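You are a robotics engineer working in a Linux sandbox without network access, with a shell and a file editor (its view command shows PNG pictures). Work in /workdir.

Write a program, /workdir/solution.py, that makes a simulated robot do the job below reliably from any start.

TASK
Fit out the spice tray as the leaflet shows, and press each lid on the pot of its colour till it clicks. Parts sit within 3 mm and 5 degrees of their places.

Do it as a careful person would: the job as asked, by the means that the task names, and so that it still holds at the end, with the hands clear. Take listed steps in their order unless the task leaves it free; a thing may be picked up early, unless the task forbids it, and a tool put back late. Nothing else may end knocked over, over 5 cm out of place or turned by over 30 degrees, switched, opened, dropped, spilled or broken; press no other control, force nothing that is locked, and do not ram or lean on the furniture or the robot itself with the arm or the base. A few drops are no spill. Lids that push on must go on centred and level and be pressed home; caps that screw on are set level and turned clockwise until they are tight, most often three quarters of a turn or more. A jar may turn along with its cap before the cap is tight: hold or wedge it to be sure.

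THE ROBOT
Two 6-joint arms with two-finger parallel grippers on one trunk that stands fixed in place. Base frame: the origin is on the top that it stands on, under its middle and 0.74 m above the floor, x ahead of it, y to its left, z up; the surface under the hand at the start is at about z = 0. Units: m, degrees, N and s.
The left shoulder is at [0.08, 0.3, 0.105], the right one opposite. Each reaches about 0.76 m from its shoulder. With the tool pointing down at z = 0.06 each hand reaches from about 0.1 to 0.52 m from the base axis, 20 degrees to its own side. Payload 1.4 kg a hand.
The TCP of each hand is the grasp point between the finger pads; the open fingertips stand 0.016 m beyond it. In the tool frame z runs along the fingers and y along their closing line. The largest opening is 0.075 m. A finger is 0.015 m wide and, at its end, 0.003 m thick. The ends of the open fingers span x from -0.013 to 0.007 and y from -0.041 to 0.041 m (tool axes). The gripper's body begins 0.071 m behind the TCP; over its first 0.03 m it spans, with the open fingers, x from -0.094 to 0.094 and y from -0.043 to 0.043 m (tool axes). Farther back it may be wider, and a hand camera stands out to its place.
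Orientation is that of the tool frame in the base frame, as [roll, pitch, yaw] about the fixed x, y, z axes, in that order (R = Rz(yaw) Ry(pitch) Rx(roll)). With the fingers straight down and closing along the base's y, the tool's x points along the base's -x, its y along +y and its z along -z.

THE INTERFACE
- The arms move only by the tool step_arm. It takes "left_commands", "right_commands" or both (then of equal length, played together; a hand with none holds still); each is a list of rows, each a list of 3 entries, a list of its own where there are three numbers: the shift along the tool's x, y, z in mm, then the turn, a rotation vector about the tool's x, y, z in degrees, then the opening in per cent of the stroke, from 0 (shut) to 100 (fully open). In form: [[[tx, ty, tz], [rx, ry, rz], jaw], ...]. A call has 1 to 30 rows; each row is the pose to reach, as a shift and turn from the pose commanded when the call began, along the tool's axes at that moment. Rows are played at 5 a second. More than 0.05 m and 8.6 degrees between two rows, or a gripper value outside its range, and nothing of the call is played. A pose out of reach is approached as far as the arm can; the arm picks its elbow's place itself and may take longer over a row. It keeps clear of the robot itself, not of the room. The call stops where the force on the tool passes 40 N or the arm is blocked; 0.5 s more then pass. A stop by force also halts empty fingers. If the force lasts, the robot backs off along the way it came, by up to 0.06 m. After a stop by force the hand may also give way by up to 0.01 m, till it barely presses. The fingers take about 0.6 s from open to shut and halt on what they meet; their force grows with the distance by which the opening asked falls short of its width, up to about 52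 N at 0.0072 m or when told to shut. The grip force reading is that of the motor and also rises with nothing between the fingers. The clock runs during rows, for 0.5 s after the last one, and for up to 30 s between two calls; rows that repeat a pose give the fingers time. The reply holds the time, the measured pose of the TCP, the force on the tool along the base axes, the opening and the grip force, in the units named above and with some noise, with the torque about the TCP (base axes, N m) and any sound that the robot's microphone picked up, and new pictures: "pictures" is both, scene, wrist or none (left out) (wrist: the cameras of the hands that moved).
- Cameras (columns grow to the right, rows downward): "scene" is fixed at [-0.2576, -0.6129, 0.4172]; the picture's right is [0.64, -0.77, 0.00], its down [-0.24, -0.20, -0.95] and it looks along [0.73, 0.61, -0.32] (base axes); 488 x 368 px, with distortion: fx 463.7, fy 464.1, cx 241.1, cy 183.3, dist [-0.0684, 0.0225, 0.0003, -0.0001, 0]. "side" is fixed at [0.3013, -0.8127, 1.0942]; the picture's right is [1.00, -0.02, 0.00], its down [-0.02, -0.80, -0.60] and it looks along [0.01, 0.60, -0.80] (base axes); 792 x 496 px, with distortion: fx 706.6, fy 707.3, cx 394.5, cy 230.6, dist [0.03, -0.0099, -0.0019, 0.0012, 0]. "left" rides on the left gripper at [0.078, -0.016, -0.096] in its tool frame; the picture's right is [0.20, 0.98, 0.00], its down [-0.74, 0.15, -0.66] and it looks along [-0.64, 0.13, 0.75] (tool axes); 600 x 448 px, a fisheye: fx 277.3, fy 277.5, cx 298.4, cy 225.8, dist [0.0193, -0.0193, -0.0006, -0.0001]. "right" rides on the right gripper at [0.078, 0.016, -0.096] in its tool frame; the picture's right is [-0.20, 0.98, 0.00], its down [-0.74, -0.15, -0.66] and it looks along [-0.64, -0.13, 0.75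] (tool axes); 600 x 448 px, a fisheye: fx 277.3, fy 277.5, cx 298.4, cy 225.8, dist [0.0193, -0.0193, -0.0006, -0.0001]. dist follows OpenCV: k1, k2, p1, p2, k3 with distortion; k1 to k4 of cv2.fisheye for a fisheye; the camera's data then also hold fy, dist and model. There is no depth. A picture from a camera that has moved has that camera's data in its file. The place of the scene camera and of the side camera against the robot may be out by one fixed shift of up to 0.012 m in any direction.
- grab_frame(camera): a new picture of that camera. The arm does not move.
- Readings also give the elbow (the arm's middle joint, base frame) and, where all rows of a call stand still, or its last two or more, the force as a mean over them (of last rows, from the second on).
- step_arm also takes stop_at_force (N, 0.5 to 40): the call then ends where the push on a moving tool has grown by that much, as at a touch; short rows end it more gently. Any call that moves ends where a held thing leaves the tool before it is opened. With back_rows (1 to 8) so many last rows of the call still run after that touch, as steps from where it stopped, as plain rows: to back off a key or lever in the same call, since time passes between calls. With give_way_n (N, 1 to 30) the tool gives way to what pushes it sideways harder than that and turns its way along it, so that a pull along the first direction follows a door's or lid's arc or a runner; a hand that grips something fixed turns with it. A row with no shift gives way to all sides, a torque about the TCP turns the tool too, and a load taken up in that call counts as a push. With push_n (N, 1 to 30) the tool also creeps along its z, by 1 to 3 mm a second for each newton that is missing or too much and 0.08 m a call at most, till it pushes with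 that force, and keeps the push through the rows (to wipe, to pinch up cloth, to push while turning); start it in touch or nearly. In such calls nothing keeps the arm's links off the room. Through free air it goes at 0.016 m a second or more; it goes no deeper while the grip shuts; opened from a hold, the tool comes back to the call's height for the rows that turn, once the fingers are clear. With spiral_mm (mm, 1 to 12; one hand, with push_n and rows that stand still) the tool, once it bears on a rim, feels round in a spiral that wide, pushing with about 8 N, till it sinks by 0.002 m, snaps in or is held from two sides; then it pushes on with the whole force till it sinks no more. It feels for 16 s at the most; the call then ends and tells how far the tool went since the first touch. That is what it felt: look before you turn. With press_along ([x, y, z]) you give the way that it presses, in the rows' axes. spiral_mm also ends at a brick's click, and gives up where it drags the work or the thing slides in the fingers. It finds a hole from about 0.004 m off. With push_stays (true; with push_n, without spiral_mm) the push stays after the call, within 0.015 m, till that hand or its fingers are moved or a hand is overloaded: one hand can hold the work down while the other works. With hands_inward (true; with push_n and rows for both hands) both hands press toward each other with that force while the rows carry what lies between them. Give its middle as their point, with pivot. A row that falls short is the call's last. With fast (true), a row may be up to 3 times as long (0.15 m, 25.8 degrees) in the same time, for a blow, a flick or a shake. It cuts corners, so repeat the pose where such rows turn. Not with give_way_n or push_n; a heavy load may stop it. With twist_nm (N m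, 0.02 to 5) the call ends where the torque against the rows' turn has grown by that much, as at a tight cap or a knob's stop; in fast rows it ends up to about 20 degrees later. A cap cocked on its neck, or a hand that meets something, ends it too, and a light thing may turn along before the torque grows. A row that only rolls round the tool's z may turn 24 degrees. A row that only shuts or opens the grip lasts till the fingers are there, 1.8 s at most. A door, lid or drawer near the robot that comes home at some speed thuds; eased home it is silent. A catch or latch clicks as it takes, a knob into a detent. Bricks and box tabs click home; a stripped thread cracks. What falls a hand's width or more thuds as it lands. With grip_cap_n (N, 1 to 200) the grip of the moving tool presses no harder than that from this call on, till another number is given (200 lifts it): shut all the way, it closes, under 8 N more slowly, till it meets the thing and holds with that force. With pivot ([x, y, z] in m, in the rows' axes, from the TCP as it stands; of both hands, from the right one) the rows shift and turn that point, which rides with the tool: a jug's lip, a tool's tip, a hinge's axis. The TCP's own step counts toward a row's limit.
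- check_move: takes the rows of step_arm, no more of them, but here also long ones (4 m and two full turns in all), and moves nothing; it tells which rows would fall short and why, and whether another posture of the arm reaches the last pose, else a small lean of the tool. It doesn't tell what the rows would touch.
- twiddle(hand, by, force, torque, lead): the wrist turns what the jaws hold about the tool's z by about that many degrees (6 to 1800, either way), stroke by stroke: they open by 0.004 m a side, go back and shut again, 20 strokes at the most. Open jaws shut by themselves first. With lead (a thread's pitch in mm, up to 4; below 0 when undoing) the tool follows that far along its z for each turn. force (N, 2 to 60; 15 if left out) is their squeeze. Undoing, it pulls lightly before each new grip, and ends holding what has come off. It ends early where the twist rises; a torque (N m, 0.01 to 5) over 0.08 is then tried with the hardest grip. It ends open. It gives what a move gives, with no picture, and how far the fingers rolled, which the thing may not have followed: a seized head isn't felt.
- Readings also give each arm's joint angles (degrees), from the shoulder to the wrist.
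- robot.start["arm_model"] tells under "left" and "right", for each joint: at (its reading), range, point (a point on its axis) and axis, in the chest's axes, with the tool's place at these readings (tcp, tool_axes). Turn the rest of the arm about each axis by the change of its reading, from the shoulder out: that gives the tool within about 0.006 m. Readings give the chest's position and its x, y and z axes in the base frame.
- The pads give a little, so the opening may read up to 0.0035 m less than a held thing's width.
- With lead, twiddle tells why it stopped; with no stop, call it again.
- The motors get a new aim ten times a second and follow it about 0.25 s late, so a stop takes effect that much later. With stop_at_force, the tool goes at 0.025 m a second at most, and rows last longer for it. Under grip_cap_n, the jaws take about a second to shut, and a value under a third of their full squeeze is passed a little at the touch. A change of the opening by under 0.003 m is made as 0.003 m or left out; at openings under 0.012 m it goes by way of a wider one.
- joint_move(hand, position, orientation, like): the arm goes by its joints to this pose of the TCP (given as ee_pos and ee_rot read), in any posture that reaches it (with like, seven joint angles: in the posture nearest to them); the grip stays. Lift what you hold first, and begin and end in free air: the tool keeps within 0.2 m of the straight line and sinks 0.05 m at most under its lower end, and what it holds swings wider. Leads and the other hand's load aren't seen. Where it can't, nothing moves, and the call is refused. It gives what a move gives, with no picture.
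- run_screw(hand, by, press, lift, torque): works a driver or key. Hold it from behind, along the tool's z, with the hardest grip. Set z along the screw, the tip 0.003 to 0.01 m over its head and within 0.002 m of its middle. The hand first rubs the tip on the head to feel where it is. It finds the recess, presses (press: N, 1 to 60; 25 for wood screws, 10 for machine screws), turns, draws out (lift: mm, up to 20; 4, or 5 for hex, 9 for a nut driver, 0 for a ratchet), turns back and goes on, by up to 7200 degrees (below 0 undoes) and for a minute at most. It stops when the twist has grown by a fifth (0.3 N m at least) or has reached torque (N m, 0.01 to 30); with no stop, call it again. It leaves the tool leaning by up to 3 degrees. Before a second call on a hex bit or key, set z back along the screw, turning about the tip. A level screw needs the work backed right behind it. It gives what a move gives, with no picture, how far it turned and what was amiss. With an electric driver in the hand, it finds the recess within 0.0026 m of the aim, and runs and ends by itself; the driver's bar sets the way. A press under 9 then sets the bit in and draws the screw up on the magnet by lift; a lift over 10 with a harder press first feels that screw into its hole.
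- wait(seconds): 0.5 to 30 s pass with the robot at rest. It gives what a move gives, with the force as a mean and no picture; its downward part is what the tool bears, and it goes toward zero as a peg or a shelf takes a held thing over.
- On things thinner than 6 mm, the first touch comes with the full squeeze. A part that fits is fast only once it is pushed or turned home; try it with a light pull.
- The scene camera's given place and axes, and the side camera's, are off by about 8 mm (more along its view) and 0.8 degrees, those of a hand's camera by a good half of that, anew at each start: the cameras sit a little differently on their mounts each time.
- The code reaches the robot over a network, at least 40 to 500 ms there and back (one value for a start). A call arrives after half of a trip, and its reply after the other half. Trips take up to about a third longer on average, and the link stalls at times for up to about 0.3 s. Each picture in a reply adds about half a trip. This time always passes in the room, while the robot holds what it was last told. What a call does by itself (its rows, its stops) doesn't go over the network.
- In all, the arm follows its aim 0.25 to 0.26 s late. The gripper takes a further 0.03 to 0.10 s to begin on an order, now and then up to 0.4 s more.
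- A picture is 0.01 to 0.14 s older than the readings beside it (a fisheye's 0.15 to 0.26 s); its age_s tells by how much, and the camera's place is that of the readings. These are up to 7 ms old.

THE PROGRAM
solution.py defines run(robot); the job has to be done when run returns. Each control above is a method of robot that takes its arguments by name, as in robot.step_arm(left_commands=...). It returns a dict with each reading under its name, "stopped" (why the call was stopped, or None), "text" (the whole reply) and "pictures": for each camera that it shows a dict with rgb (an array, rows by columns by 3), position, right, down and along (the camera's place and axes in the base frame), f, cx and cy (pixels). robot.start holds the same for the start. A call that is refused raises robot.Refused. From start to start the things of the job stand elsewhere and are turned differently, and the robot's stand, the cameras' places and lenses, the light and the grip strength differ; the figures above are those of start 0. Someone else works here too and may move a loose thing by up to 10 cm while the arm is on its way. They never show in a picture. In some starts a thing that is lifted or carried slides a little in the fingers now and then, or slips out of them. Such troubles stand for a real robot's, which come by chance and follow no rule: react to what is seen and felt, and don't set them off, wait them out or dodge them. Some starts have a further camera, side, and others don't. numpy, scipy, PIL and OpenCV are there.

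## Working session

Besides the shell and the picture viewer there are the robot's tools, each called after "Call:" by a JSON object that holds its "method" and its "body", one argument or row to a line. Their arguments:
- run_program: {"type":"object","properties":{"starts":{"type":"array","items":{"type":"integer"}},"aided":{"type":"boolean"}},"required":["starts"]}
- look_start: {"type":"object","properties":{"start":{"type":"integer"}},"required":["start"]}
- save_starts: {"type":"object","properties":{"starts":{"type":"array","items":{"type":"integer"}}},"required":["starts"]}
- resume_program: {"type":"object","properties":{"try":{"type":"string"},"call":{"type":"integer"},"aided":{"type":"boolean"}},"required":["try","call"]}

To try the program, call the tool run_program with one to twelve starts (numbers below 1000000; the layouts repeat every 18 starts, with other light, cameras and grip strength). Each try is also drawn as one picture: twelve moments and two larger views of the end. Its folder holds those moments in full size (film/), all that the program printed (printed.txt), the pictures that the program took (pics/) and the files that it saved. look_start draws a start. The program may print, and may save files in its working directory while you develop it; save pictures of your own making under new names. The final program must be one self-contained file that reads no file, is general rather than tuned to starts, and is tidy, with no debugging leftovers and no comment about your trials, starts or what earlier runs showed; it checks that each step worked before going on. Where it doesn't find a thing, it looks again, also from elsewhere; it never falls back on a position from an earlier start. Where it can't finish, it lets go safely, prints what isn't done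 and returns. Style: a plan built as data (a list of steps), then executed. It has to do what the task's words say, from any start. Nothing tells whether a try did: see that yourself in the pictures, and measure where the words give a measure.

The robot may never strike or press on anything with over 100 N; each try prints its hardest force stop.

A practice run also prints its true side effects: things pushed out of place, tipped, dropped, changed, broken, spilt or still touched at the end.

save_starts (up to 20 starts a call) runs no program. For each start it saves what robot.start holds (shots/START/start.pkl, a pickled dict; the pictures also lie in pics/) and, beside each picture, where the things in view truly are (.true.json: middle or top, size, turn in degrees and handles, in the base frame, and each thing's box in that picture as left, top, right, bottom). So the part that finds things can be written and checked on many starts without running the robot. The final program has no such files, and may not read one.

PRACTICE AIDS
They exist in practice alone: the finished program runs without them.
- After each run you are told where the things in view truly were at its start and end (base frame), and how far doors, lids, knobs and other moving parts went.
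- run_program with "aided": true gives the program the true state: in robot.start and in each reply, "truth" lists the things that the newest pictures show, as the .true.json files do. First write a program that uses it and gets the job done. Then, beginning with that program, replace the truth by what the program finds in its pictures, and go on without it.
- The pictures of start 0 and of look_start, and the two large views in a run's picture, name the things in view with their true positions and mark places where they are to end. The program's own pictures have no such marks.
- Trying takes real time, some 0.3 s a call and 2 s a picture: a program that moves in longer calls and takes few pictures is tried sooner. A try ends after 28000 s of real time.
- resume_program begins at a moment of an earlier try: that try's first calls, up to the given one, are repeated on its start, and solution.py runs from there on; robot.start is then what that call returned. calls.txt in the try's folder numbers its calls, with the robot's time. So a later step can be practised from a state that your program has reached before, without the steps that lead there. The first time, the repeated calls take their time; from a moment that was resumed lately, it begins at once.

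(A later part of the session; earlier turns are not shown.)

```bash
cd /workdir && cat src/e_arm.py src/g_planning.py
```

```text
# ---------------------------------------------------------------- the hand

STROKE = 75 * MM
GREY_PATCH = np.s_[425:445, 270:330]

# The outline of each finger of the left hand as its camera sees it, in mm: from the outer
# root over the tip to the inner root, with y counted outward from the pad.
FINGER_OUTLINES = np.array([
    [(7.35, 24.07, -60.41), (7.6, 23.94, -55.18), (7.66, 7.04, -14.6), (5.21, 2.93, 16.05),
     (4.83, 0.05, 16.0), (-10.44, -0.22, 10.68), (-55.9, 2.58, -42.1)],
    [(4.32, 24.41, -66.62), (8.08, 20.67, -50.45), (8.15, 5.38, -14.4), (5.17, 2.95, 16.02),
     (4.71, 0.08, 15.94), (-7.07, -0.3, 14.74), (-48.18, 1.82, -32.06)]]) * MM


def at_fingers(points, width):
    """Points of one finger, or of each, put on both fingers of an opened hand."""
    return (points + Y * width / 2) * np.array([[[1, -1, 1]], [[1, 1, 1]]])


def hand_screens(side, width, held):
    """Groups of points in the tool's frame that span what the hand hides from its camera."""
    front = np.array([(7, 0, -60), (8, 25, -60), (8, 24, -54), (8, 7, -15), (7, 0, -15)]) * MM
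    tip = np.array([(8, 0, -15), (8, 7, -15), (5, 3, 16), (5, 0, 16), (8, 0, -15)]) * MM
    flare = np.array([(5, 0, 16), (-7, 0, 16), (-56, 0, -40), (-90, 0, -50), (-90, 38, -50),
                      (7, 0, -60), (7, 0, -15)]) * MM
    body = np.array([(8, -56, -58), (8, 56, -58), (8, 56, -130), (8, -56, -130), (8, -56, -58),
                     (-95, -62, -55), (-95, 62, -55)]) * MM
    parts = (front, tip) if held else (front, tip, flare)
    return [along(body)] + [points for part in parts for points in at_fingers(along(part), width)]


def hand_points(side, width):
    """Points on the outside of the hand, in the tool's frame."""
    ridges = [[(5, 0, 16), (7, 0, -15), (7, 0, -58)], [(5, 3, 16), (8, 7, -15), (8, 24, -55)],
              [(5, 0, 16), (-6, 0, 16), (-20, 0, -2), (-40, 0, -21), (-90, 0, -45)],
              [(5, 3, 16), (-6, 3, 16), (-20, 8, -2), (-40, 18, -21), (-90, 40, -45)]]
    fingers = np.concatenate([along(np.array(ridge) * MM, 4) for ridge in ridges])
    body = np.stack(grid((-95, -44, 8), np.linspace(-62, 62, 5), (-60,)), -1)
    camera = np.array([(x, y + (16 if side == "right" else -16), z) for y in (-16, 0, 16)
                       for x, z in ((66, -100), (87, -88), (103, -110))])
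    wrist = np.concatenate([36 * Tube.circle(1, 1) + (-44, 0, z) for z in (-120, -190)])
    return np.concatenate([*at_fingers(np.unique(fingers, axis=0), width),
                           body * MM, camera * MM, wrist * MM])


# ---------------------------------------------------------------- the arms

class Arm:
    """One arm.  Its poses are true ones: readings corrected by the offsets of its joints."""

    def __init__(self, robot, side):
        self.robot, self.side, self.reply = robot, side, robot.start
        self.chain = Chain(robot.start, side)
        self.outward = np.sign(self.chain.base[1])
        self.offsets = np.zeros(6)
        self.opening = STROKE
        self.aim, self.fell_short = self.read_pose, False
        self.load, self.grip, self.span = None, None, 0.0     # a held part, its pose and its width
        picture = robot.start["pictures"][side]
        axes = np.array([picture[name] for name in ("right", "down", "along")]).T
        self.mount = inverse(self.read_pose) @ frame(axes, picture["position"])
        grey = picture["rgb"][GREY_PATCH].mean((0, 1))
        self.balance = 80 / np.median(picture["rgb"][:200, 100:500].max(2)) * grey.mean() / grey

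    def read(self, name):
        return np.array(self.reply[f"{self.side}_{name}"])

    @property
    def read_pose(self):
        axes = Rotation.from_euler("xyz", self.read("ee_rot"), degrees=True).as_matrix()
        return frame(axes, self.read("ee_pos"))

    @property
    def joints(self):
        return self.chain.solve(self.read_pose)

    @property
    def pose(self):
        return self.chain.forward(self.joints + self.offsets)

    @property
    def target(self):
        """The pose to which the tool is drawn."""
        return self.chain.forward(self.chain.solve(self.aim) + self.offsets)

    @property
    def width(self):
        return float(self.read("gripper_width"))

    @property
    def bearing(self):
        """The force with which the hand bears down on something."""
        return self.read("contact_force")[2]

    def holds(self):
        """Whether the fingers stand as far apart as the held part is wide."""
        return self.width > 1.5 * MM and -4 * MM < self.width - self.span < 2.5 * MM

    def margin(self, poses):
        """How far the joints are from their ends at these poses; below 0 out of reach."""
        return self.chain.margin(self.chain.solve(poses) - self.offsets)

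    def stance(self, bearing, radius, height, lean, roll=0):
        """A pose round the arm's base, pointing down and outward; angles in degrees."""
        return (shift(self.chain.base) @ turn(Z, self.outward * bearing * DEG)
                @ shift([radius, 0, height]) @ turn(Y, -lean * DEG)
                @ turn(Z, self.outward * roll * DEG) @ FINGERS_DOWN)

    def gazes(self, spot, leans, roll, distance):
        """For each lean, the pose from which the camera looks at a spot over the fingers."""
        bearing = heading(spot - self.chain.base) * self.outward / DEG
        poses = np.array([self.stance(bearing, 0, 0, lean, roll) for lean in leans])
        sight = origin(poses @ self.mount @ shift(distance * unit(np.array([0, -0.33, 1]))))
        return shift(spot - sight) @ poses

    def loaded(self, pose, force, point):
        """The pose to draw the tool to, so that it stays at a pose and pushes at a point."""
        joints = self.chain.solve(pose)
        nudges = self.chain.forward(joints + 1e-4 * np.eye(6)) @ inverse(self.chain.forward(joints))
        levers = (carry(nudges, point[None])[:, 0] - point) / 1e-4
        limits = self.chain.range.T + self.offsets + [[DEG], [-DEG]]
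        return self.chain.forward(np.clip(joints + levers @ force / STIFFNESS, *limits))

    def commands(self, poses, gain):
        """The rows that lead the tool through the poses, and the aim that they end with.

        The gain is the share of the present miss that is made up for.  It is 0 while the hand
        bears on something: the soft arm then presses as a spring that is drawn to the poses.
        """
        aims = self.chain.forward(self.chain.solve(np.array(poses)) - self.offsets)
        jaw = float(np.clip(100 * self.opening / STROKE, 0, 100))
        steps = [to_step(pose) for pose in inverse(blend(self.aim, self.read_pose, gain)) @ aims]
        rows = [[(step[:3] / MM).tolist(), (step[3:] / DEG).tolist(), jaw] for step in steps]
        return {f"{self.side}_commands": rows}, aims[-1]

    def can_reach(self, pose):
        """Whether the robot can hold the tool at a pose and keep clear of itself."""
        return "no clear posture" not in self.robot.check_move(**self.commands([pose], 0)[0])["text"]

    def play(self, poses, opening=None, gain=1.0, **options):
        """Make one call that leads the tool through the poses."""
        if opening is not None:
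            self.opening = opening
        commands, aim = self.commands(poses, gain)
        self.reply = self.robot.step_arm(**commands, **options)
        self.fell_short = "out of reach" in self.reply["text"] and distance_between(aim, self.read_pose) > 7 * MM
        self.aim = self.read_pose if self.reply["stopped"] or self.fell_short else aim

    def follow(self, route, opening=None, look=False, gain=1.0, pace=1.0):
        """Follow a close-set row of poses; with look, return the view from the last."""
        steps = np.array([to_step(step) for step in inverse(route[:-1]) @ route[1:]])
        rows = np.r_[0, np.cumsum(np.maximum(norm(steps[:, :3]) / ROW_SHIFT,
                                             norm(steps[:, 3:]) / ROW_TURN))] / pace
        marks = np.linspace(0, rows[-1], int(rows[-1]) + 2)[1:]
        poses = [blend(route[int(i)], route[min(int(i) + 1, len(steps))], i % 1)
                 for i in np.interp(marks, rows, np.arange(len(route)))]
        while len(poses) > 28:
            self.play(poses[:26], opening, gain)
            self.expect_free_way()
            poses, gain = poses[26:], 0
        options = {"pictures": "wrist"} if look else {}
        self.play(poses + poses[-1:] * (2 if look else 1), opening, gain, **options)
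        self.expect_free_way()
        return View(self, self.reply["pictures"][self.side]) if look else None

    def expect_free_way(self):
        if self.reply["stopped"]:
            raise Setback(f"the {self.side} arm was stopped: {self.reply['stopped']}")

    def go(self, *poses, opening=None, look=False, gain=1.0, pace=1.0):
        """Move straight from pose to pose."""
        route = np.array([blend(self.target, self.pose, gain), *poses])
        return self.follow(route, opening, look, gain, pace)

    def look(self):
        return self.go(self.target, look=True, gain=0)

    def glance(self):
        """The view from an arm at rest, with no move that would disturb the other."""
        return View(self, self.robot.grab_frame(camera=self.side)["pictures"][self.side])

    def settle(self, pose, tolerance, point, gain=1.0):
        """Move to a pose, and nudge on against friction till a point of the tool is near its place."""
        self.go(pose, gain=gain, pace=0.3)
        for _ in range(7):
            miss = norm(origin((self.pose - pose) @ shift(point)) * [1, 1, 0.5])
            if miss < tolerance or self.fell_short or self.bearing > TOUCH:
                break
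            self.play([pose], gain=0.6)
            self.expect_free_way()

    def ease(self):
        """Take back the push of a hand that bears on something."""
        self.go(self.pose, gain=0, pace=0.5)
        for _ in range(3):
            if self.bearing > TOUCH:
                self.go(self.loaded(self.target, (self.bearing - 1) * Z, origin(self.pose)), gain=0, pace=0.5)
                self.aim = self.read_pose

    def squeeze(self, opening):
        self.play([self.target] * 2, opening, gain=0)

    def outline(self, poses, width):
        """Points on the hand and on the motor of the wrist, for each pose of the tool."""
        rim = rotate(turn(self.chain.axes[4], np.arange(6) * np.pi / 3), 34 * MM * self.chain.axes[1])
        motor = self.chain.wrist + 105 * MM * self.chain.axes[4] + rim
        return np.concatenate([carry(poses, hand_points(self.side, width)),
                               carry(self.chain.link(self.chain.solve(poses), 4), motor)], -2)


TOUCH = 3.0             # N: the least force that is not mere friction in the joints
ROW_SHIFT = 35 * MM
ROW_TURN = 7.5 * DEG
STIFFNESS = np.array([75, 75, 75, 10, 10, 10])      # of the joints, in N m a radian


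# ---------------------------------------------------------------- planning grasps and ways

PINCH = np.array([-1, 0, 10]) * MM      # the point between the pads that is put on a thing
FINGERTIP = np.array([0, 0, 16]) * MM
HOVER = 35 * MM
BARRED = 200                            # the cost of a grasp that is out of the question
SLANT = 22 * MM                         # how much lower a divider's far end goes in than its near end

# The ways to hold each kind of thing: the width between the pads, the place along and up the
# thing (all mm), the largest tilt of the hand against it (degrees) and a cost.
HOLDS = {
    "pot": [(44, 0, 36.5, 20, 0), (44, 0, 38.5, 50, 0.5), (44, 0, 30, 180, 2)],
    "lid": [(14, 0, 17.5, 20, 0), (14, 0, 19.5, 40, 0.5), (44, 0, 7, 180, 6)],
    "long divider": [(4, -12, 20, 40, 0)],
    "short divider": [(4, -24, 21, 40, 0)]}


@dataclass
class Grasp:
    arm: Arm
    width: float            # of the thing between the pads
    hold: np.ndarray        # the tool's pose in the thing's frame
    pose: np.ndarray        # the thing's pose, turned so that the hold lies as planned
    opening: float          # of the fingers on their way to the thing
    cost: float


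def gaps_to(things, points):
    """The least distance of each set of points from the things, up to 30 mm."""
    gaps = np.full(points.shape[:-1], 30 * MM)
    for thing in things:
        near = norm(points - thing.centre) < thing.radius + 30 * MM
        if near.any():
            local = carry(inverse(thing.pose), points[near])
            if thing.kind == "tray":
                distance = np.min([solid.distance(local) for solid in thing.solids], 0)
            else:
                distance = thing.distance(local)
            gaps[near] = np.minimum(gaps[near], distance)
    return np.minimum(gaps, points[..., 2]).min(-1)


def excess(value, limit, scale):
    return (np.maximum(value - limit, 0) / scale) ** 2


def reach_cost(arm, poses, way):
    """The cost of poses and of backing off from them by a shift; infinite out of reach."""
    margin = np.minimum(arm.margin(poses), arm.margin(shift(way) @ poses))
    cost = (excess(-margin, -12 * DEG, 6 * DEG) + (arm.chain.solve(poses)[..., 5] / 2) ** 2
            + (tilt_of(poses @ FINGERS_DOWN) / (45 * DEG)) ** 2)
    leeway = 2 * DEG if arm.load else 0
    return np.where((margin > 3 * DEG - leeway) & (tilt_of(poses @ FINGERS_DOWN) < 62 * DEG + leeway),
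                    cost, np.inf)


def room_cost(arm, poses, way, width, close, others, leeway):
    """The cost of crowding other things at poses and on the way back from them.

    The hand is meant to come close to some things; it only must not touch those.
    """
    points = arm.outline(poses, width)
    points = np.concatenate([points + share * way[..., None, :] for share in (0, 0.4, 1)], -2)
    gaps, narrows = gaps_to(others, points), gaps_to(close, points)
    cloths = 0              # they lie a hand's width beyond the boards
    for board in (thing for thing in others if thing.kind == "board"):
        outside = points[..., 1] * np.sign(board.centre[1]) - abs(board.centre[1]) - 0.245
        cloths += 10 * np.any((outside > 0) & (points[..., 2] < 0.06), -1)
    feet = norm((abs(points) - abs(arm.chain.base))[..., :2]) + np.maximum(points[..., 2] - 0.11, 0)
    cost = (excess(-gaps, -14 * MM, 6 * MM) + excess(-narrows, -2.5 * MM, 1.5 * MM)
            + excess(-feet.min(-1), -95 * MM, 12 * MM) + cloths)
    least = 0 if arm.load else 2 * MM
    return np.where((gaps > least - leeway) & (narrows > least - MM), cost, np.inf)


def best_poses(arm, poses, way, width, close, others, cost=0, leeway=0):
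    """For each row of a table of tool poses: the cost of its best pose, and which that is."""
    way = way + 0 * origin(poses)
    cost = cost + reach_cost(arm, poses, way)
    total, rows = np.full(cost.shape, np.inf), np.arange(len(cost))[:, None]
    for batch in np.array_split(np.argsort(cost, 1), max(1, cost.shape[1] // 8), 1):
        due = np.zeros(cost.shape, bool)
        due[rows, batch] = cost[rows, batch] < total.min(1, keepdims=True)
        if due.any():
            total[due] = cost[due] + room_cost(arm, poses[due], way[due], width, close, others, leeway)
    return total.min(1), total.argmin(1)


def spins(thing, count):
    """The turns about its own axis that leave a thing as it is."""
    count = count if thing.round else 2
    return turn(Z, np.arange(count) * 2 * np.pi / count)


def nearest_spin(thing, pose, like):
    """Of the poses that look like the given one, the one turned most like another."""
    options = pose @ spins(thing, 720)
    return options[np.argmax(options[:, :3, 0] @ like[:3, 0] + options[:, :3, 1] @ like[:3, 1])]


def release_width(width):
    """How far the fingers open to let go of a thing of a width."""
    return max(width + 5 * MM, 16 * MM)


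def best_puts(arm, thing, holds, width, goals, close, others):
    """For each hold: the cost of setting a thing down at the best of the goals, and that goal."""
    poses, costs = goals
    if not thing.round:
        slanted = poses @ shift(HOVER * Z) @ turn(Y, SLANT / thing.radius / 2)
        costs = costs + reach_cost(arm, slanted @ holds[:, None], 0 * Z)
    cost, choice = best_poses(arm, poses @ holds[:, None], HOVER * Z, release_width(width),
                              close, others, costs)
    return cost, poses[choice]


def repeat_cost(thing, poses):
    """The cost of poses that are much like those of earlier attempts to take a thing."""
    return sum(cost * (distance_between(poses, tried) < 12 * MM) for tried, cost in thing.tried)


def best_grasp(arms, thing, goals, close, others, direct, leeway=0):
    """The best way to take a thing so that it can be set down at one of the goals, or None.

    A direct grasp is one that suits the work in the tray.  With leeway, the fingers open
    less, and may brush what is near.
    """
    options, turned = [], thing.pose @ spins(thing, 36)
    for arm in arms:
        for width, x, z, limit, cost in HOLDS[thing.kind][:2 if direct else None]:
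            tilts = np.arange(-limit, limit + 1, 10 if thing.round else 5) * DEG
            holds = shift([x * MM, 0, z * MM]) @ turn(Y, tilts) @ FINGERS_DOWN @ shift(-PINCH)
            poses, opening = turned @ holds[:, None], (width + 16) * MM - leeway
            costs, spin = best_poses(arm, poses, -HOVER * poses[..., :3, 2], opening, [thing],
                                     close + others, repeat_cost(thing, poses), leeway)
            costs += cost + direct * (tilts / (25 * DEG)) ** 2
            able = np.isfinite(costs)
            if able.any():
                costs[able] += best_puts(arm, thing, holds[able], width * MM, goals, close, others)[0]
                best = costs.argmin()
                options.append(Grasp(arm, width * MM, holds[best], turned[spin[best]], opening,
                                     costs[best]))
    return min((grasp for grasp in options if grasp.cost < np.inf), key=lambda grasp: grasp.cost,
               default=None)


def resting_goals(arms, thing, others):
    """Poses in which a thing may be set aside on a free, flat spot, and their costs.

    Spots that both arms reach well come first.  A thing that cannot be stood up in one go
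    is laid down so that the next grasp can do it.
    """
    boards = [other for other in others if other.kind == "board"]
    spots = np.stack(grid(np.arange(0.16, 0.42, 0.015), np.arange(-0.42, 0.42, 0.015), [0.0]), -1)
    patches = spots[:, None] + thing.radius * 1.2 * np.r_[Tube.circle(1, 0.4), [0 * Z]]
    on_board = np.array([gaps_to(boards, patch[:, None] + 10 * MM * Z) < 0 for patch in patches])
    levels = BOARD_TOP * on_board.all(1)
    room = gaps_to([other for other in others if other.kind != "board"],
                   patches + (levels[:, None, None] + 25 * MM) * Z)
    radii = np.array([norm(spots - arm.chain.base) for arm in arms])
    costs = (excess(radii.max(0), 0.3, 0.15) + excess(-radii.min(0), -0.25, 0.05)
             + excess(-room, -25 * MM, 10 * MM))
    costs[(on_board.any(1) != on_board.all(1)) | (room < 4 * MM)] = np.inf
    poses, prices = [], []
    for _ in range(4):
        best = costs.argmin()
        for tilt, price in RELEASES[thing.kind]:
            for sign in {1, 1 - 2 * (tilt > 0)}:
                turns = turn(Z, np.arange(18) * 20 * DEG) @ turn(Y, sign * tilt * DEG)
                options = thing.rested(shift(spots[best]) @ turns @ shift(-thing.middle), levels[best])
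                homeward = unit(arms[radii[:, best].argmin()].chain.base - spots[best])
                poses.append(options)
                prices.append(costs[best] + price + (tilt >= 90) * 8 * (1 - options[:, :3, 2] @ homeward))
        costs[norm(spots - spots[best]) < 0.07] = np.inf
    return np.concatenate(poses), np.concatenate(prices)


# The tilts (degrees) at which each kind of thing may be let go, and their costs.
RELEASES = {"pot": [(0, 0), (12, 1), (24, 4), (90, 25)],
            "lid": [(0, 0), (15, 0.7), (30, 2.5), (45, 6), (60, 12)],
            "long divider": [(0, 0)], "short divider": [(0, 0)]}
SAFE_HEIGHT = 80 * MM


def route_to(arm, pose, opening, others):
    """A way to a pose on which the shoulder lifts the hand and its load over everything."""
    joints = np.linspace(arm.joints + arm.offsets, arm.chain.solve(pose), 21)
    if norm(origin(pose) - origin(arm.pose)) < 20 * MM and np.ptp(joints, axis=0).max() < 15 * DEG:
        return np.array([arm.pose, pose])
    lifts = np.arange(0, 42, 3) * DEG
    raised = joints[:, None] - lifts[:, None] * np.eye(6)[1]
    poses = arm.chain.forward(raised)
    points = arm.outline(poses, max(opening, arm.width))
    if arm.load:
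        points = np.concatenate([points, carry(poses @ arm.grip, arm.load.corners)], -2)
    slack = np.minimum(gaps_to(others, points) - 15 * MM, points[..., 2].min(-1) - SAFE_HEIGHT)
    slack[arm.chain.margin(raised - arm.offsets) < np.minimum(
        arm.chain.margin(joints - arm.offsets), 2 * DEG)[:, None] - 1e-6] = -1
    lift = lifts[np.minimum(slack, 0).argmax(1)]
    lift = np.max(lift - 1.5 * DEG * abs(np.arange(21) - np.arange(21)[:, None]), 1)
    joints = np.r_[joints[:1], joints - lift[:, None] * np.eye(6)[1], joints[-1:]]
    return arm.chain.forward(joints)
```

```bash
cd /workdir && cat src/a_geometry.py src/b_shapes.py
```

```text
"""Fit out the spice tray: dividers, pots and lids, in the order of the leaflet.

The hands' cameras find every part by fitting solid models to the pictures.  Each
camera is calibrated against its own fingertips and each arm against the tray, and
the last centimetres of every move are steered by what the camera shows.
Lengths are in metres and angles in radians unless a name or a comment says otherwise.
"""
from dataclasses import dataclass, replace
from operator import itemgetter

import cv2
import numpy as np
from scipy.optimize import least_squares
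from scipy.spatial.transform import Rotation

MM = 1e-3
DEG = np.pi / 180
X, Y, Z = np.eye(3)
score_of = itemgetter(1)


class Setback(Exception):
    """A step did not work out; it may be tried again."""


# ---------------------------------------------------------------- poses
# A pose is a 4 x 4 matrix.  All helpers also take stacks of them.

def norm(v):
    return np.linalg.norm(v, axis=-1)


def unit(v):
    return v / (norm(v)[..., None] + 1e-12)


def dot(a, b):
    return (a * b).sum(-1)


def square_to(vector, axis):
    """The part of a vector that is square to an axis."""
    return vector - axis * dot(vector, axis)[..., None]


def shift(offset):
    offset = np.asarray(offset, float)
    pose = np.zeros(offset.shape[:-1] + (4, 4)) + np.eye(4)
    pose[..., :3, 3] = offset
    return pose


def turn(axis, angle, centre=(0, 0, 0)):
    """The turn by an angle about the line through a centre."""
    vector = np.asarray(axis) * np.asarray(angle, float)[..., None]
    pose = np.zeros(vector.shape[:-1] + (4, 4)) + np.eye(4)
    matrices = Rotation.from_rotvec(vector.reshape(-1, 3)).as_matrix()
    pose[..., :3, :3] = matrices.reshape(vector.shape + (3,))
    return shift(centre) @ pose @ shift(-np.asarray(centre))


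def inverse(pose):
    return np.linalg.inv(pose)


def origin(pose):
    return pose[..., :3, 3]


def rotate(pose, vector):
    return (pose[..., :3, :3] @ np.asarray(vector, float)[..., None])[..., 0]


def carry(pose, points):
    """Points (n x 3) of a pose's frame, in the outer frame."""
    return points @ np.swapaxes(pose[..., :3, :3], -1, -2) + origin(pose)[..., None, :]


def frame(axes, position):
    pose = shift(position)
    pose[:3, :3] = Rotation.from_matrix(axes).as_matrix()
    return pose


def from_step(step):
    """The pose for a shift and a rotation vector, six numbers in all."""
    return shift(step[:3]) @ turn(step[3:], 1.0)


def to_step(pose):
    return np.r_[origin(pose), Rotation.from_matrix(pose[:3, :3]).as_rotvec()]


def blend(start, end, share):
    """The pose a share of the straight way from start to end."""
    return start @ from_step(share * to_step(inverse(start) @ end))


def distance_between(a, b):
    """How far apart two poses put points that lie a finger's length round their origins."""
    points = 40 * MM * np.r_[np.eye(3), -np.eye(3)]
    return norm(carry(a, points) - carry(b, points)).max(-1)


def angle_about(axis, a, b):
    return np.arctan2(dot(axis, np.cross(a, b)), dot(a, b) - dot(a, axis) * dot(b, axis))


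def tilt_of(pose):
    return np.arccos(np.clip(pose[..., 2, 2], -1, 1))


def heading(vector):
    return np.arctan2(vector[..., 1], vector[..., 0])


def grid(*axes):
    """All combinations of the given values, as one flat array for each argument."""
    return [a.ravel() for a in np.meshgrid(*axes, indexing="ij")]


def along(corners, count=6):
    """Points on the lines from each corner to the next."""
    return np.concatenate(np.linspace(corners[:-1], corners[1:], count))


FINGERS_DOWN = turn(Y, np.pi)


# ---------------------------------------------------------------- kinematics

class Chain:
    """Closed-form kinematics of an arm: a swivel, three parallel hinges and a wrist."""

    def __init__(self, start, side):
        model = start["arm_model"][side]
        chest = frame(np.array(start["chest axes"]).T, start["chest position"])
        used = [i for i, (low, high) in enumerate(model["range"]) if high > low]
        self.rest = np.radians(model["at"])[used]
        self.range = np.radians(model["range"])[used]
        points = carry(chest, np.array(model["point"])[used])
        axes = unit(rotate(chest, np.array(model["axis"])[used]))
        self.tool = chest @ frame(np.array(model["tool_axes"]).T, model["tcp"])
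        # The model's figures are rounded: square them up, so that the closed form is exact.
        hinge = unit(square_to(axes[1], axes[0]))
        bend = unit(square_to(axes[4], hinge))
        self.axes = np.array([axes[0], hinge, hinge, hinge, bend, unit(square_to(axes[5], bend))])
        points[4:] = points[4] + bend * dot(points[5] - points[4], bend)
        self.points = points[0] + square_to(points - points[0], hinge)
        self.base, self.wrist = self.points[0] * [1, 1, 0], self.points[4]
        straight = self.rest[2] - angle_about(self.axes[1], *np.diff(self.points[1:4], axis=0))
        self.range[2, 0] = max(self.range[2, 0], straight + 10 * DEG)

    def link(self, joints, count):
        """How the part of the arm behind so many joints has moved from its rest."""
        pose = np.eye(4)
        for i in range(count):
            pose = pose @ turn(self.axes[i], joints[..., i] - self.rest[i], self.points[i])
        return pose

    def forward(self, joints):
        return self.link(joints, 6) @ self.tool

    def solve(self, pose):
        """The joint angles for a pose; beyond reach, the elbow's are out of range."""
        swivel, hinge, _, _, bend, roll = self.axes
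        shoulder, elbow, cuff = self.points[1:4]
        motion = pose @ inverse(self.tool)
        wrist = rotate(motion, self.wrist) + origin(motion)
        first = angle_about(swivel, self.wrist - self.base, wrist - self.base)
        motion = turn(swivel, -first, self.base) @ motion
        wrist = rotate(motion, self.wrist) + origin(motion)
        pointing = rotate(motion, roll)
        fifth = (np.arcsin(np.clip(dot(pointing, hinge), -1, 1)) - np.arcsin(dot(roll, hinge))
                 ) * np.sign(dot(np.cross(bend, roll), hinge))
        pitch = angle_about(hinge, roll, pointing)
        sixth = angle_about(roll, rotate(inverse(motion), hinge), rotate(turn(bend, -fifth), hinge))
        span = wrist - rotate(turn(hinge, pitch), self.wrist - cuff) - shoulder
        upper, fore = elbow - shoulder, cuff - elbow
        cosine = (norm(span) ** 2 - norm(upper) ** 2 - norm(fore) ** 2) / (
            2 * norm(upper) * norm(fore))
        third = np.arccos(np.clip(cosine, -1, 1)) - angle_about(hinge, upper, fore)
        second = angle_about(hinge, upper + rotate(turn(hinge, third), fore), span)
        fourth = pitch - second - third
        return self.rest + np.stack([first, second, third, fourth, fifth, sixth], -1)

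    def margin(self, joints):
        """How far the nearest joint is from its end."""
        return np.minimum(joints - self.range[:, 0], self.range[:, 1] - joints).min(-1)


# ---------------------------------------------------------------- solids
# Solids are given in mm.  Each tells where rays hit it, where its edges and faces lie
# and how far points are from it.

def spaced(low, high, step):
    """The middles of equal pieces of a range, each about a step long."""
    count = max(1, round((high - low) / step))
    return low + (np.arange(count) + 0.5) * (high - low) / count


class Block:
    def __init__(self, material, *ranges):
        self.material = material
        self.low, self.high = np.sort(ranges).T * MM

    def hit(self, eye, rays):
        """The depth at which each ray enters, and through which kind of face."""
        ends = np.array([self.low - eye, self.high - eye])[:, None] / (rays + 1e-12)
        near, far = ends.min(0), ends.max(0)
        depth = near.max(-1)
        return np.where((depth > 0) & (depth < far.min(-1)), depth, FAR), near.argmax(-1)

    def edges(self, eye, step):
        """Points on the edges, with the edges' directions."""
        for axis in range(3):
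            values = list(zip(self.low, self.high))
            values[axis] = spaced(*values[axis], step)
            points = np.stack(grid(*values), -1)
            yield points, np.eye(3)[axis] + 0 * points

    def faces(self, step):
        """Points on the faces, with normals as long as the areas that they stand for."""
        size = self.high - self.low
        for axis in range(3):
            for level, sign in ((self.low[axis], -1), (self.high[axis], 1)):
                values = [spaced(low, high, step) for low, high in zip(self.low, self.high)]
                values[axis] = [level]
                points = np.stack(grid(*values), -1)
                area = size.prod() / size[axis] / len(points)
                yield points, sign * area * np.eye(3)[axis] + 0 * points

    def distance(self, points):
        beyond = np.maximum(self.low - points, points - self.high)
        return norm(np.maximum(beyond, 0)) + np.minimum(beyond.max(-1), 0)


class Tube:
    """An upright cylinder, maybe hollow.  A blunt upper edge shows only as an outline."""

    def __init__(self, material, radii, heights, blunt=False):
        self.material, self.blunt = material, blunt
        self.inner, self.outer = np.array(radii) * MM
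        self.bottom, self.top = np.array(heights) * MM

    def hit(self, eye, rays):
        def crossings(radius):
            square = dot(rays[:, :2], rays[:, :2]) + 1e-12
            middle = -rays[:, :2] @ eye[:2] / square
            gap = middle ** 2 - (eye[:2] @ eye[:2] - radius ** 2) / square
            half = np.sqrt(abs(gap)) * np.sign(gap)
            return middle - half, middle + half

        caps = (np.array([[self.bottom], [self.top]]) - eye[2]) / (rays[:, 2] + 1e-12)
        wall_in, wall_out = crossings(self.outer)
        bore_in, bore_out = crossings(self.inner)
        depth = np.maximum(caps.min(0), wall_in)
        in_bore = (bore_in < depth) & (depth < bore_out)
        face = np.where(in_bore, 1, np.where(wall_in < depth, 2, 0))
        depth = np.where(in_bore, bore_out, depth)
        return np.where((depth > 0) & (depth < np.minimum(caps.max(0), wall_out)), depth, FAR), face

    @staticmethod
    def circle(radius, step):
        angles = spaced(0, 2 * np.pi, min(step / radius, 0.8))
        return np.stack([np.cos(angles), np.sin(angles), 0 * angles], -1)

    def edges(self, eye, step):
        for radius in filter(None, (self.inner, self.outer)):
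            spokes = self.circle(radius, step)
            shown = spokes[spokes @ eye < radius] if self.blunt else spokes
            yield radius * spokes + self.bottom * Z, np.cross(Z, spokes)
            yield radius * shown + self.top * Z, np.cross(Z, shown)
        if norm(eye[:2]) > self.outer:
            aside = np.arccos(self.outer / norm(eye[:2]))
            angles, heights = grid(heading(eye) + np.array([-aside, aside]),
                                   spaced(self.bottom, self.top, step))
            points = np.stack([self.outer * np.cos(angles), self.outer * np.sin(angles), heights], -1)
            yield points, Z + 0 * points

    def faces(self, step):
        spokes = self.circle(self.outer, step)
        heights = spaced(self.bottom, self.top, step)
        area = 2 * np.pi * self.outer * (self.top - self.bottom) / len(spokes) / len(heights)
        for height in heights:
            yield self.outer * spokes + height * Z, area * spokes
        radii = spaced(self.inner, self.outer, step)
        for radius in radii:
            spokes = self.circle(radius, step)
            area = 2 * np.pi * radius * (self.outer - self.inner) / len(spokes) / len(radii)
            for height, sign in ((self.bottom, -1), (self.top, 1)):
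                yield radius * spokes + height * Z, sign * area * Z + 0 * spokes

    def distance(self, points):
        beyond = np.stack([norm(points[..., :2]) - self.outer,
                           np.maximum(self.bottom - points[..., 2], points[..., 2] - self.top)], -1)
        return norm(np.maximum(beyond, 0)) + np.minimum(beyond.max(-1), 0)


class Thing:
    """A rigid thing.  Its frame lies in the middle of its underside, with z up.

    The solids show it as it is; the hull is a plainer form without hollows.
    """

    def __init__(self, kind, colour, solids, hull, step):
        self.kind, self.colour, self.solids, self.hull = kind, colour, solids, hull
        self.round = isinstance(hull[0], Tube)
        self.name = f"{colour} {kind}" if colour in COLOURS else kind
        self.step = step * MM
        self.pose, self.merit, self.placed = None, 0.0, False
        self.tried = []         # the tool's poses in attempts to take it, and the cost of a repeat
        self.skin = []
        for solid in hull:
            points, normals = map(np.concatenate, zip(*solid.faces(2.5 * self.step)))
            bare = self.distance(points + 0.2 * MM * unit(normals)) > 0
            self.skin.append((solid.material, points[bare], normals[bare]))
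        self.corners = np.concatenate([points for solid in hull
                                       for points, _ in solid.edges(Z, 2.5 * self.step)])
        self.middle = (self.corners.min(0) + self.corners.max(0)) / 2
        self.radius = norm(self.corners - self.middle).max()

    @property
    def centre(self):
        return origin(self.pose @ shift(self.middle))

    def distance(self, points):
        return np.min([solid.distance(points) for solid in self.hull], 0)

    def lowest(self, poses):
        return carry(poses, self.corners)[..., 2].min(-1)

    def rested(self, poses, level):
        """The poses, raised or lowered till the thing rests on a level."""
        return shift(Z * (level - self.lowest(poses))[..., None]) @ poses

    def cast(self, eye, rays):
        """For rays in the thing's frame: the depth, the material and the kind of face met."""
        depths, faces = map(np.array, zip(*(solid.hit(eye, rays) for solid in self.solids)))
        first, each = depths.argmin(0), np.arange(len(rays))
        materials = np.array([MATERIALS.index(solid.material) for solid in self.solids])
        met = depths[first, each] < FAR
        return depths[first, each], np.where(met, materials[first], 0), faces[first, each] * met


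# ---------------------------------------------------------------- the parts

FAR = 9.0
COLOURS = ("green", "yellow", "red", "black", "orange", "blue")
MATERIALS = ("unknown", "wood", "hollow", "tray", "any wood", "paper", "board", "hand") + COLOURS
BOARD_TOP = 18 * MM
TRAY_FLOOR = 8 * MM
TRAY_TOP = 36 * MM
CELL_PITCH = 56 * MM
POT_HEIGHT = 42 * MM
PLUG_DEPTH = 5 * MM     # how far a closed lid reaches into its pot


def make_tray():
    solids = [Block("tray", (-86, 86), (-58, 58), (1, 8.3))]
    hull = [Block("any wood", (-82, 82), (-54, 54), (0, 36))]
    for s in (-1, 1):
        hull += [Block("tray", (-91, 91), (s * 54, s * 63), (0, 36)),
                 Block("tray", (s * 82, s * 91), (-54, 54), (0, 36))]
        solids += [Block("tray", (-91, 91), (s * 58, s * 63), (1, 36)),
                   Block("tray", (s * 86, s * 91), (-58, 58), (1, 36))]
        solids += [Block("tray", span, (s * 54, s * 58), (8, 36))
                   for span in ((-86, -30.3), (-25.7, 25.7), (30.3, 86))]
        solids += [Block("tray", (s * 82, s * 86), span, (8, 36))
                   for span in ((-54, -2.3), (2.3, 54))]
    return Thing("tray", "tray", solids, hull, 5)


def make_divider(kind):
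    if kind == "long divider":
        half, whole, notched = 85.5, (0, 14), (14, 28)
        spans = ((-half, -30.3), (-25.7, 25.7), (30.3, half))
    else:
        half, whole, notched = 57.5, (14, 28), (0, 14)
        spans = ((-half, -2.3), (2.3, half))
    solids = [Block("wood", (-half, half), (-2, 2), whole)]
    solids += [Block("wood", span, (-2, 2), notched) for span in spans]
    return Thing(kind, "wood", solids, [Block("wood", (-half, half), (-2, 2), (0, 28))], 2.5)


def make_pot(colour):
    rim = Tube("wood", (17.65, 21.8), (35, 42))
    solids = [rim, Tube(colour, (17.8, 21.8), (0.8, 35)), Tube(colour, (0, 17.8), (0.8, 2)),
              Tube("hollow", (17.64, 17.8), (2, 41.99)), Tube("hollow", (0, 17.8), (2, 4))]
    hull = [rim, Tube(colour, (0, 21.8), (0, 35)), Tube("hollow", (0, 17.65), (35, 42))]
    return Thing("pot", colour, solids, hull, 2.5)


def make_lid(colour):
    solids = [Tube("wood", (0, 17.3), (0, 6)), Tube(colour, (0, 22.1), (6, 9.6), blunt=True),
              Tube(colour, (0, 7.2), (9.6, 22.4), blunt=True)]
    return Thing("lid", colour, solids, solids, 2)


def make_board(depth):
    slab = [Block("board", (-depth / 2, depth / 2), (-121, 121), (0, 18))]
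    return Thing("board", "board", slab, slab, 8)


def make_leaflet():
    sheet = [Block("paper", (-210, 210), (-3, 3), (0, 300))]
    return Thing("leaflet", "paper", sheet, sheet, 12)


def make_box():
    """The open wooden box beside the boards; its frame lies in its corner nearest to the trunk."""
    blocks = [Block("any wood", (0, 240), (-360, 0), (0, 90)),
              Block("any wood", (228, 300), (-360, 0), (90, 330))]
    return Thing("box", "any wood", blocks, blocks, 12)


def make_post(position, height):
    """The foot of an arm or of the trunk, with a column up to a height in mm."""
    column = [Tube("hand", (0, 55), (0, 100)), Tube("hand", (0, 30), (100, height))]
    post = Thing("post", "hand", column, column, 10)
    post.pose = shift(position)
    return post


def make_plate(position):
    """The plate on which an arm stands."""
    slab = [Block("hand", (-42, 42), (-106, 106), (0, 10))]
    plate = Thing("plate", "hand", slab, slab, 10)
    plate.pose = shift(position)
    return plate
```

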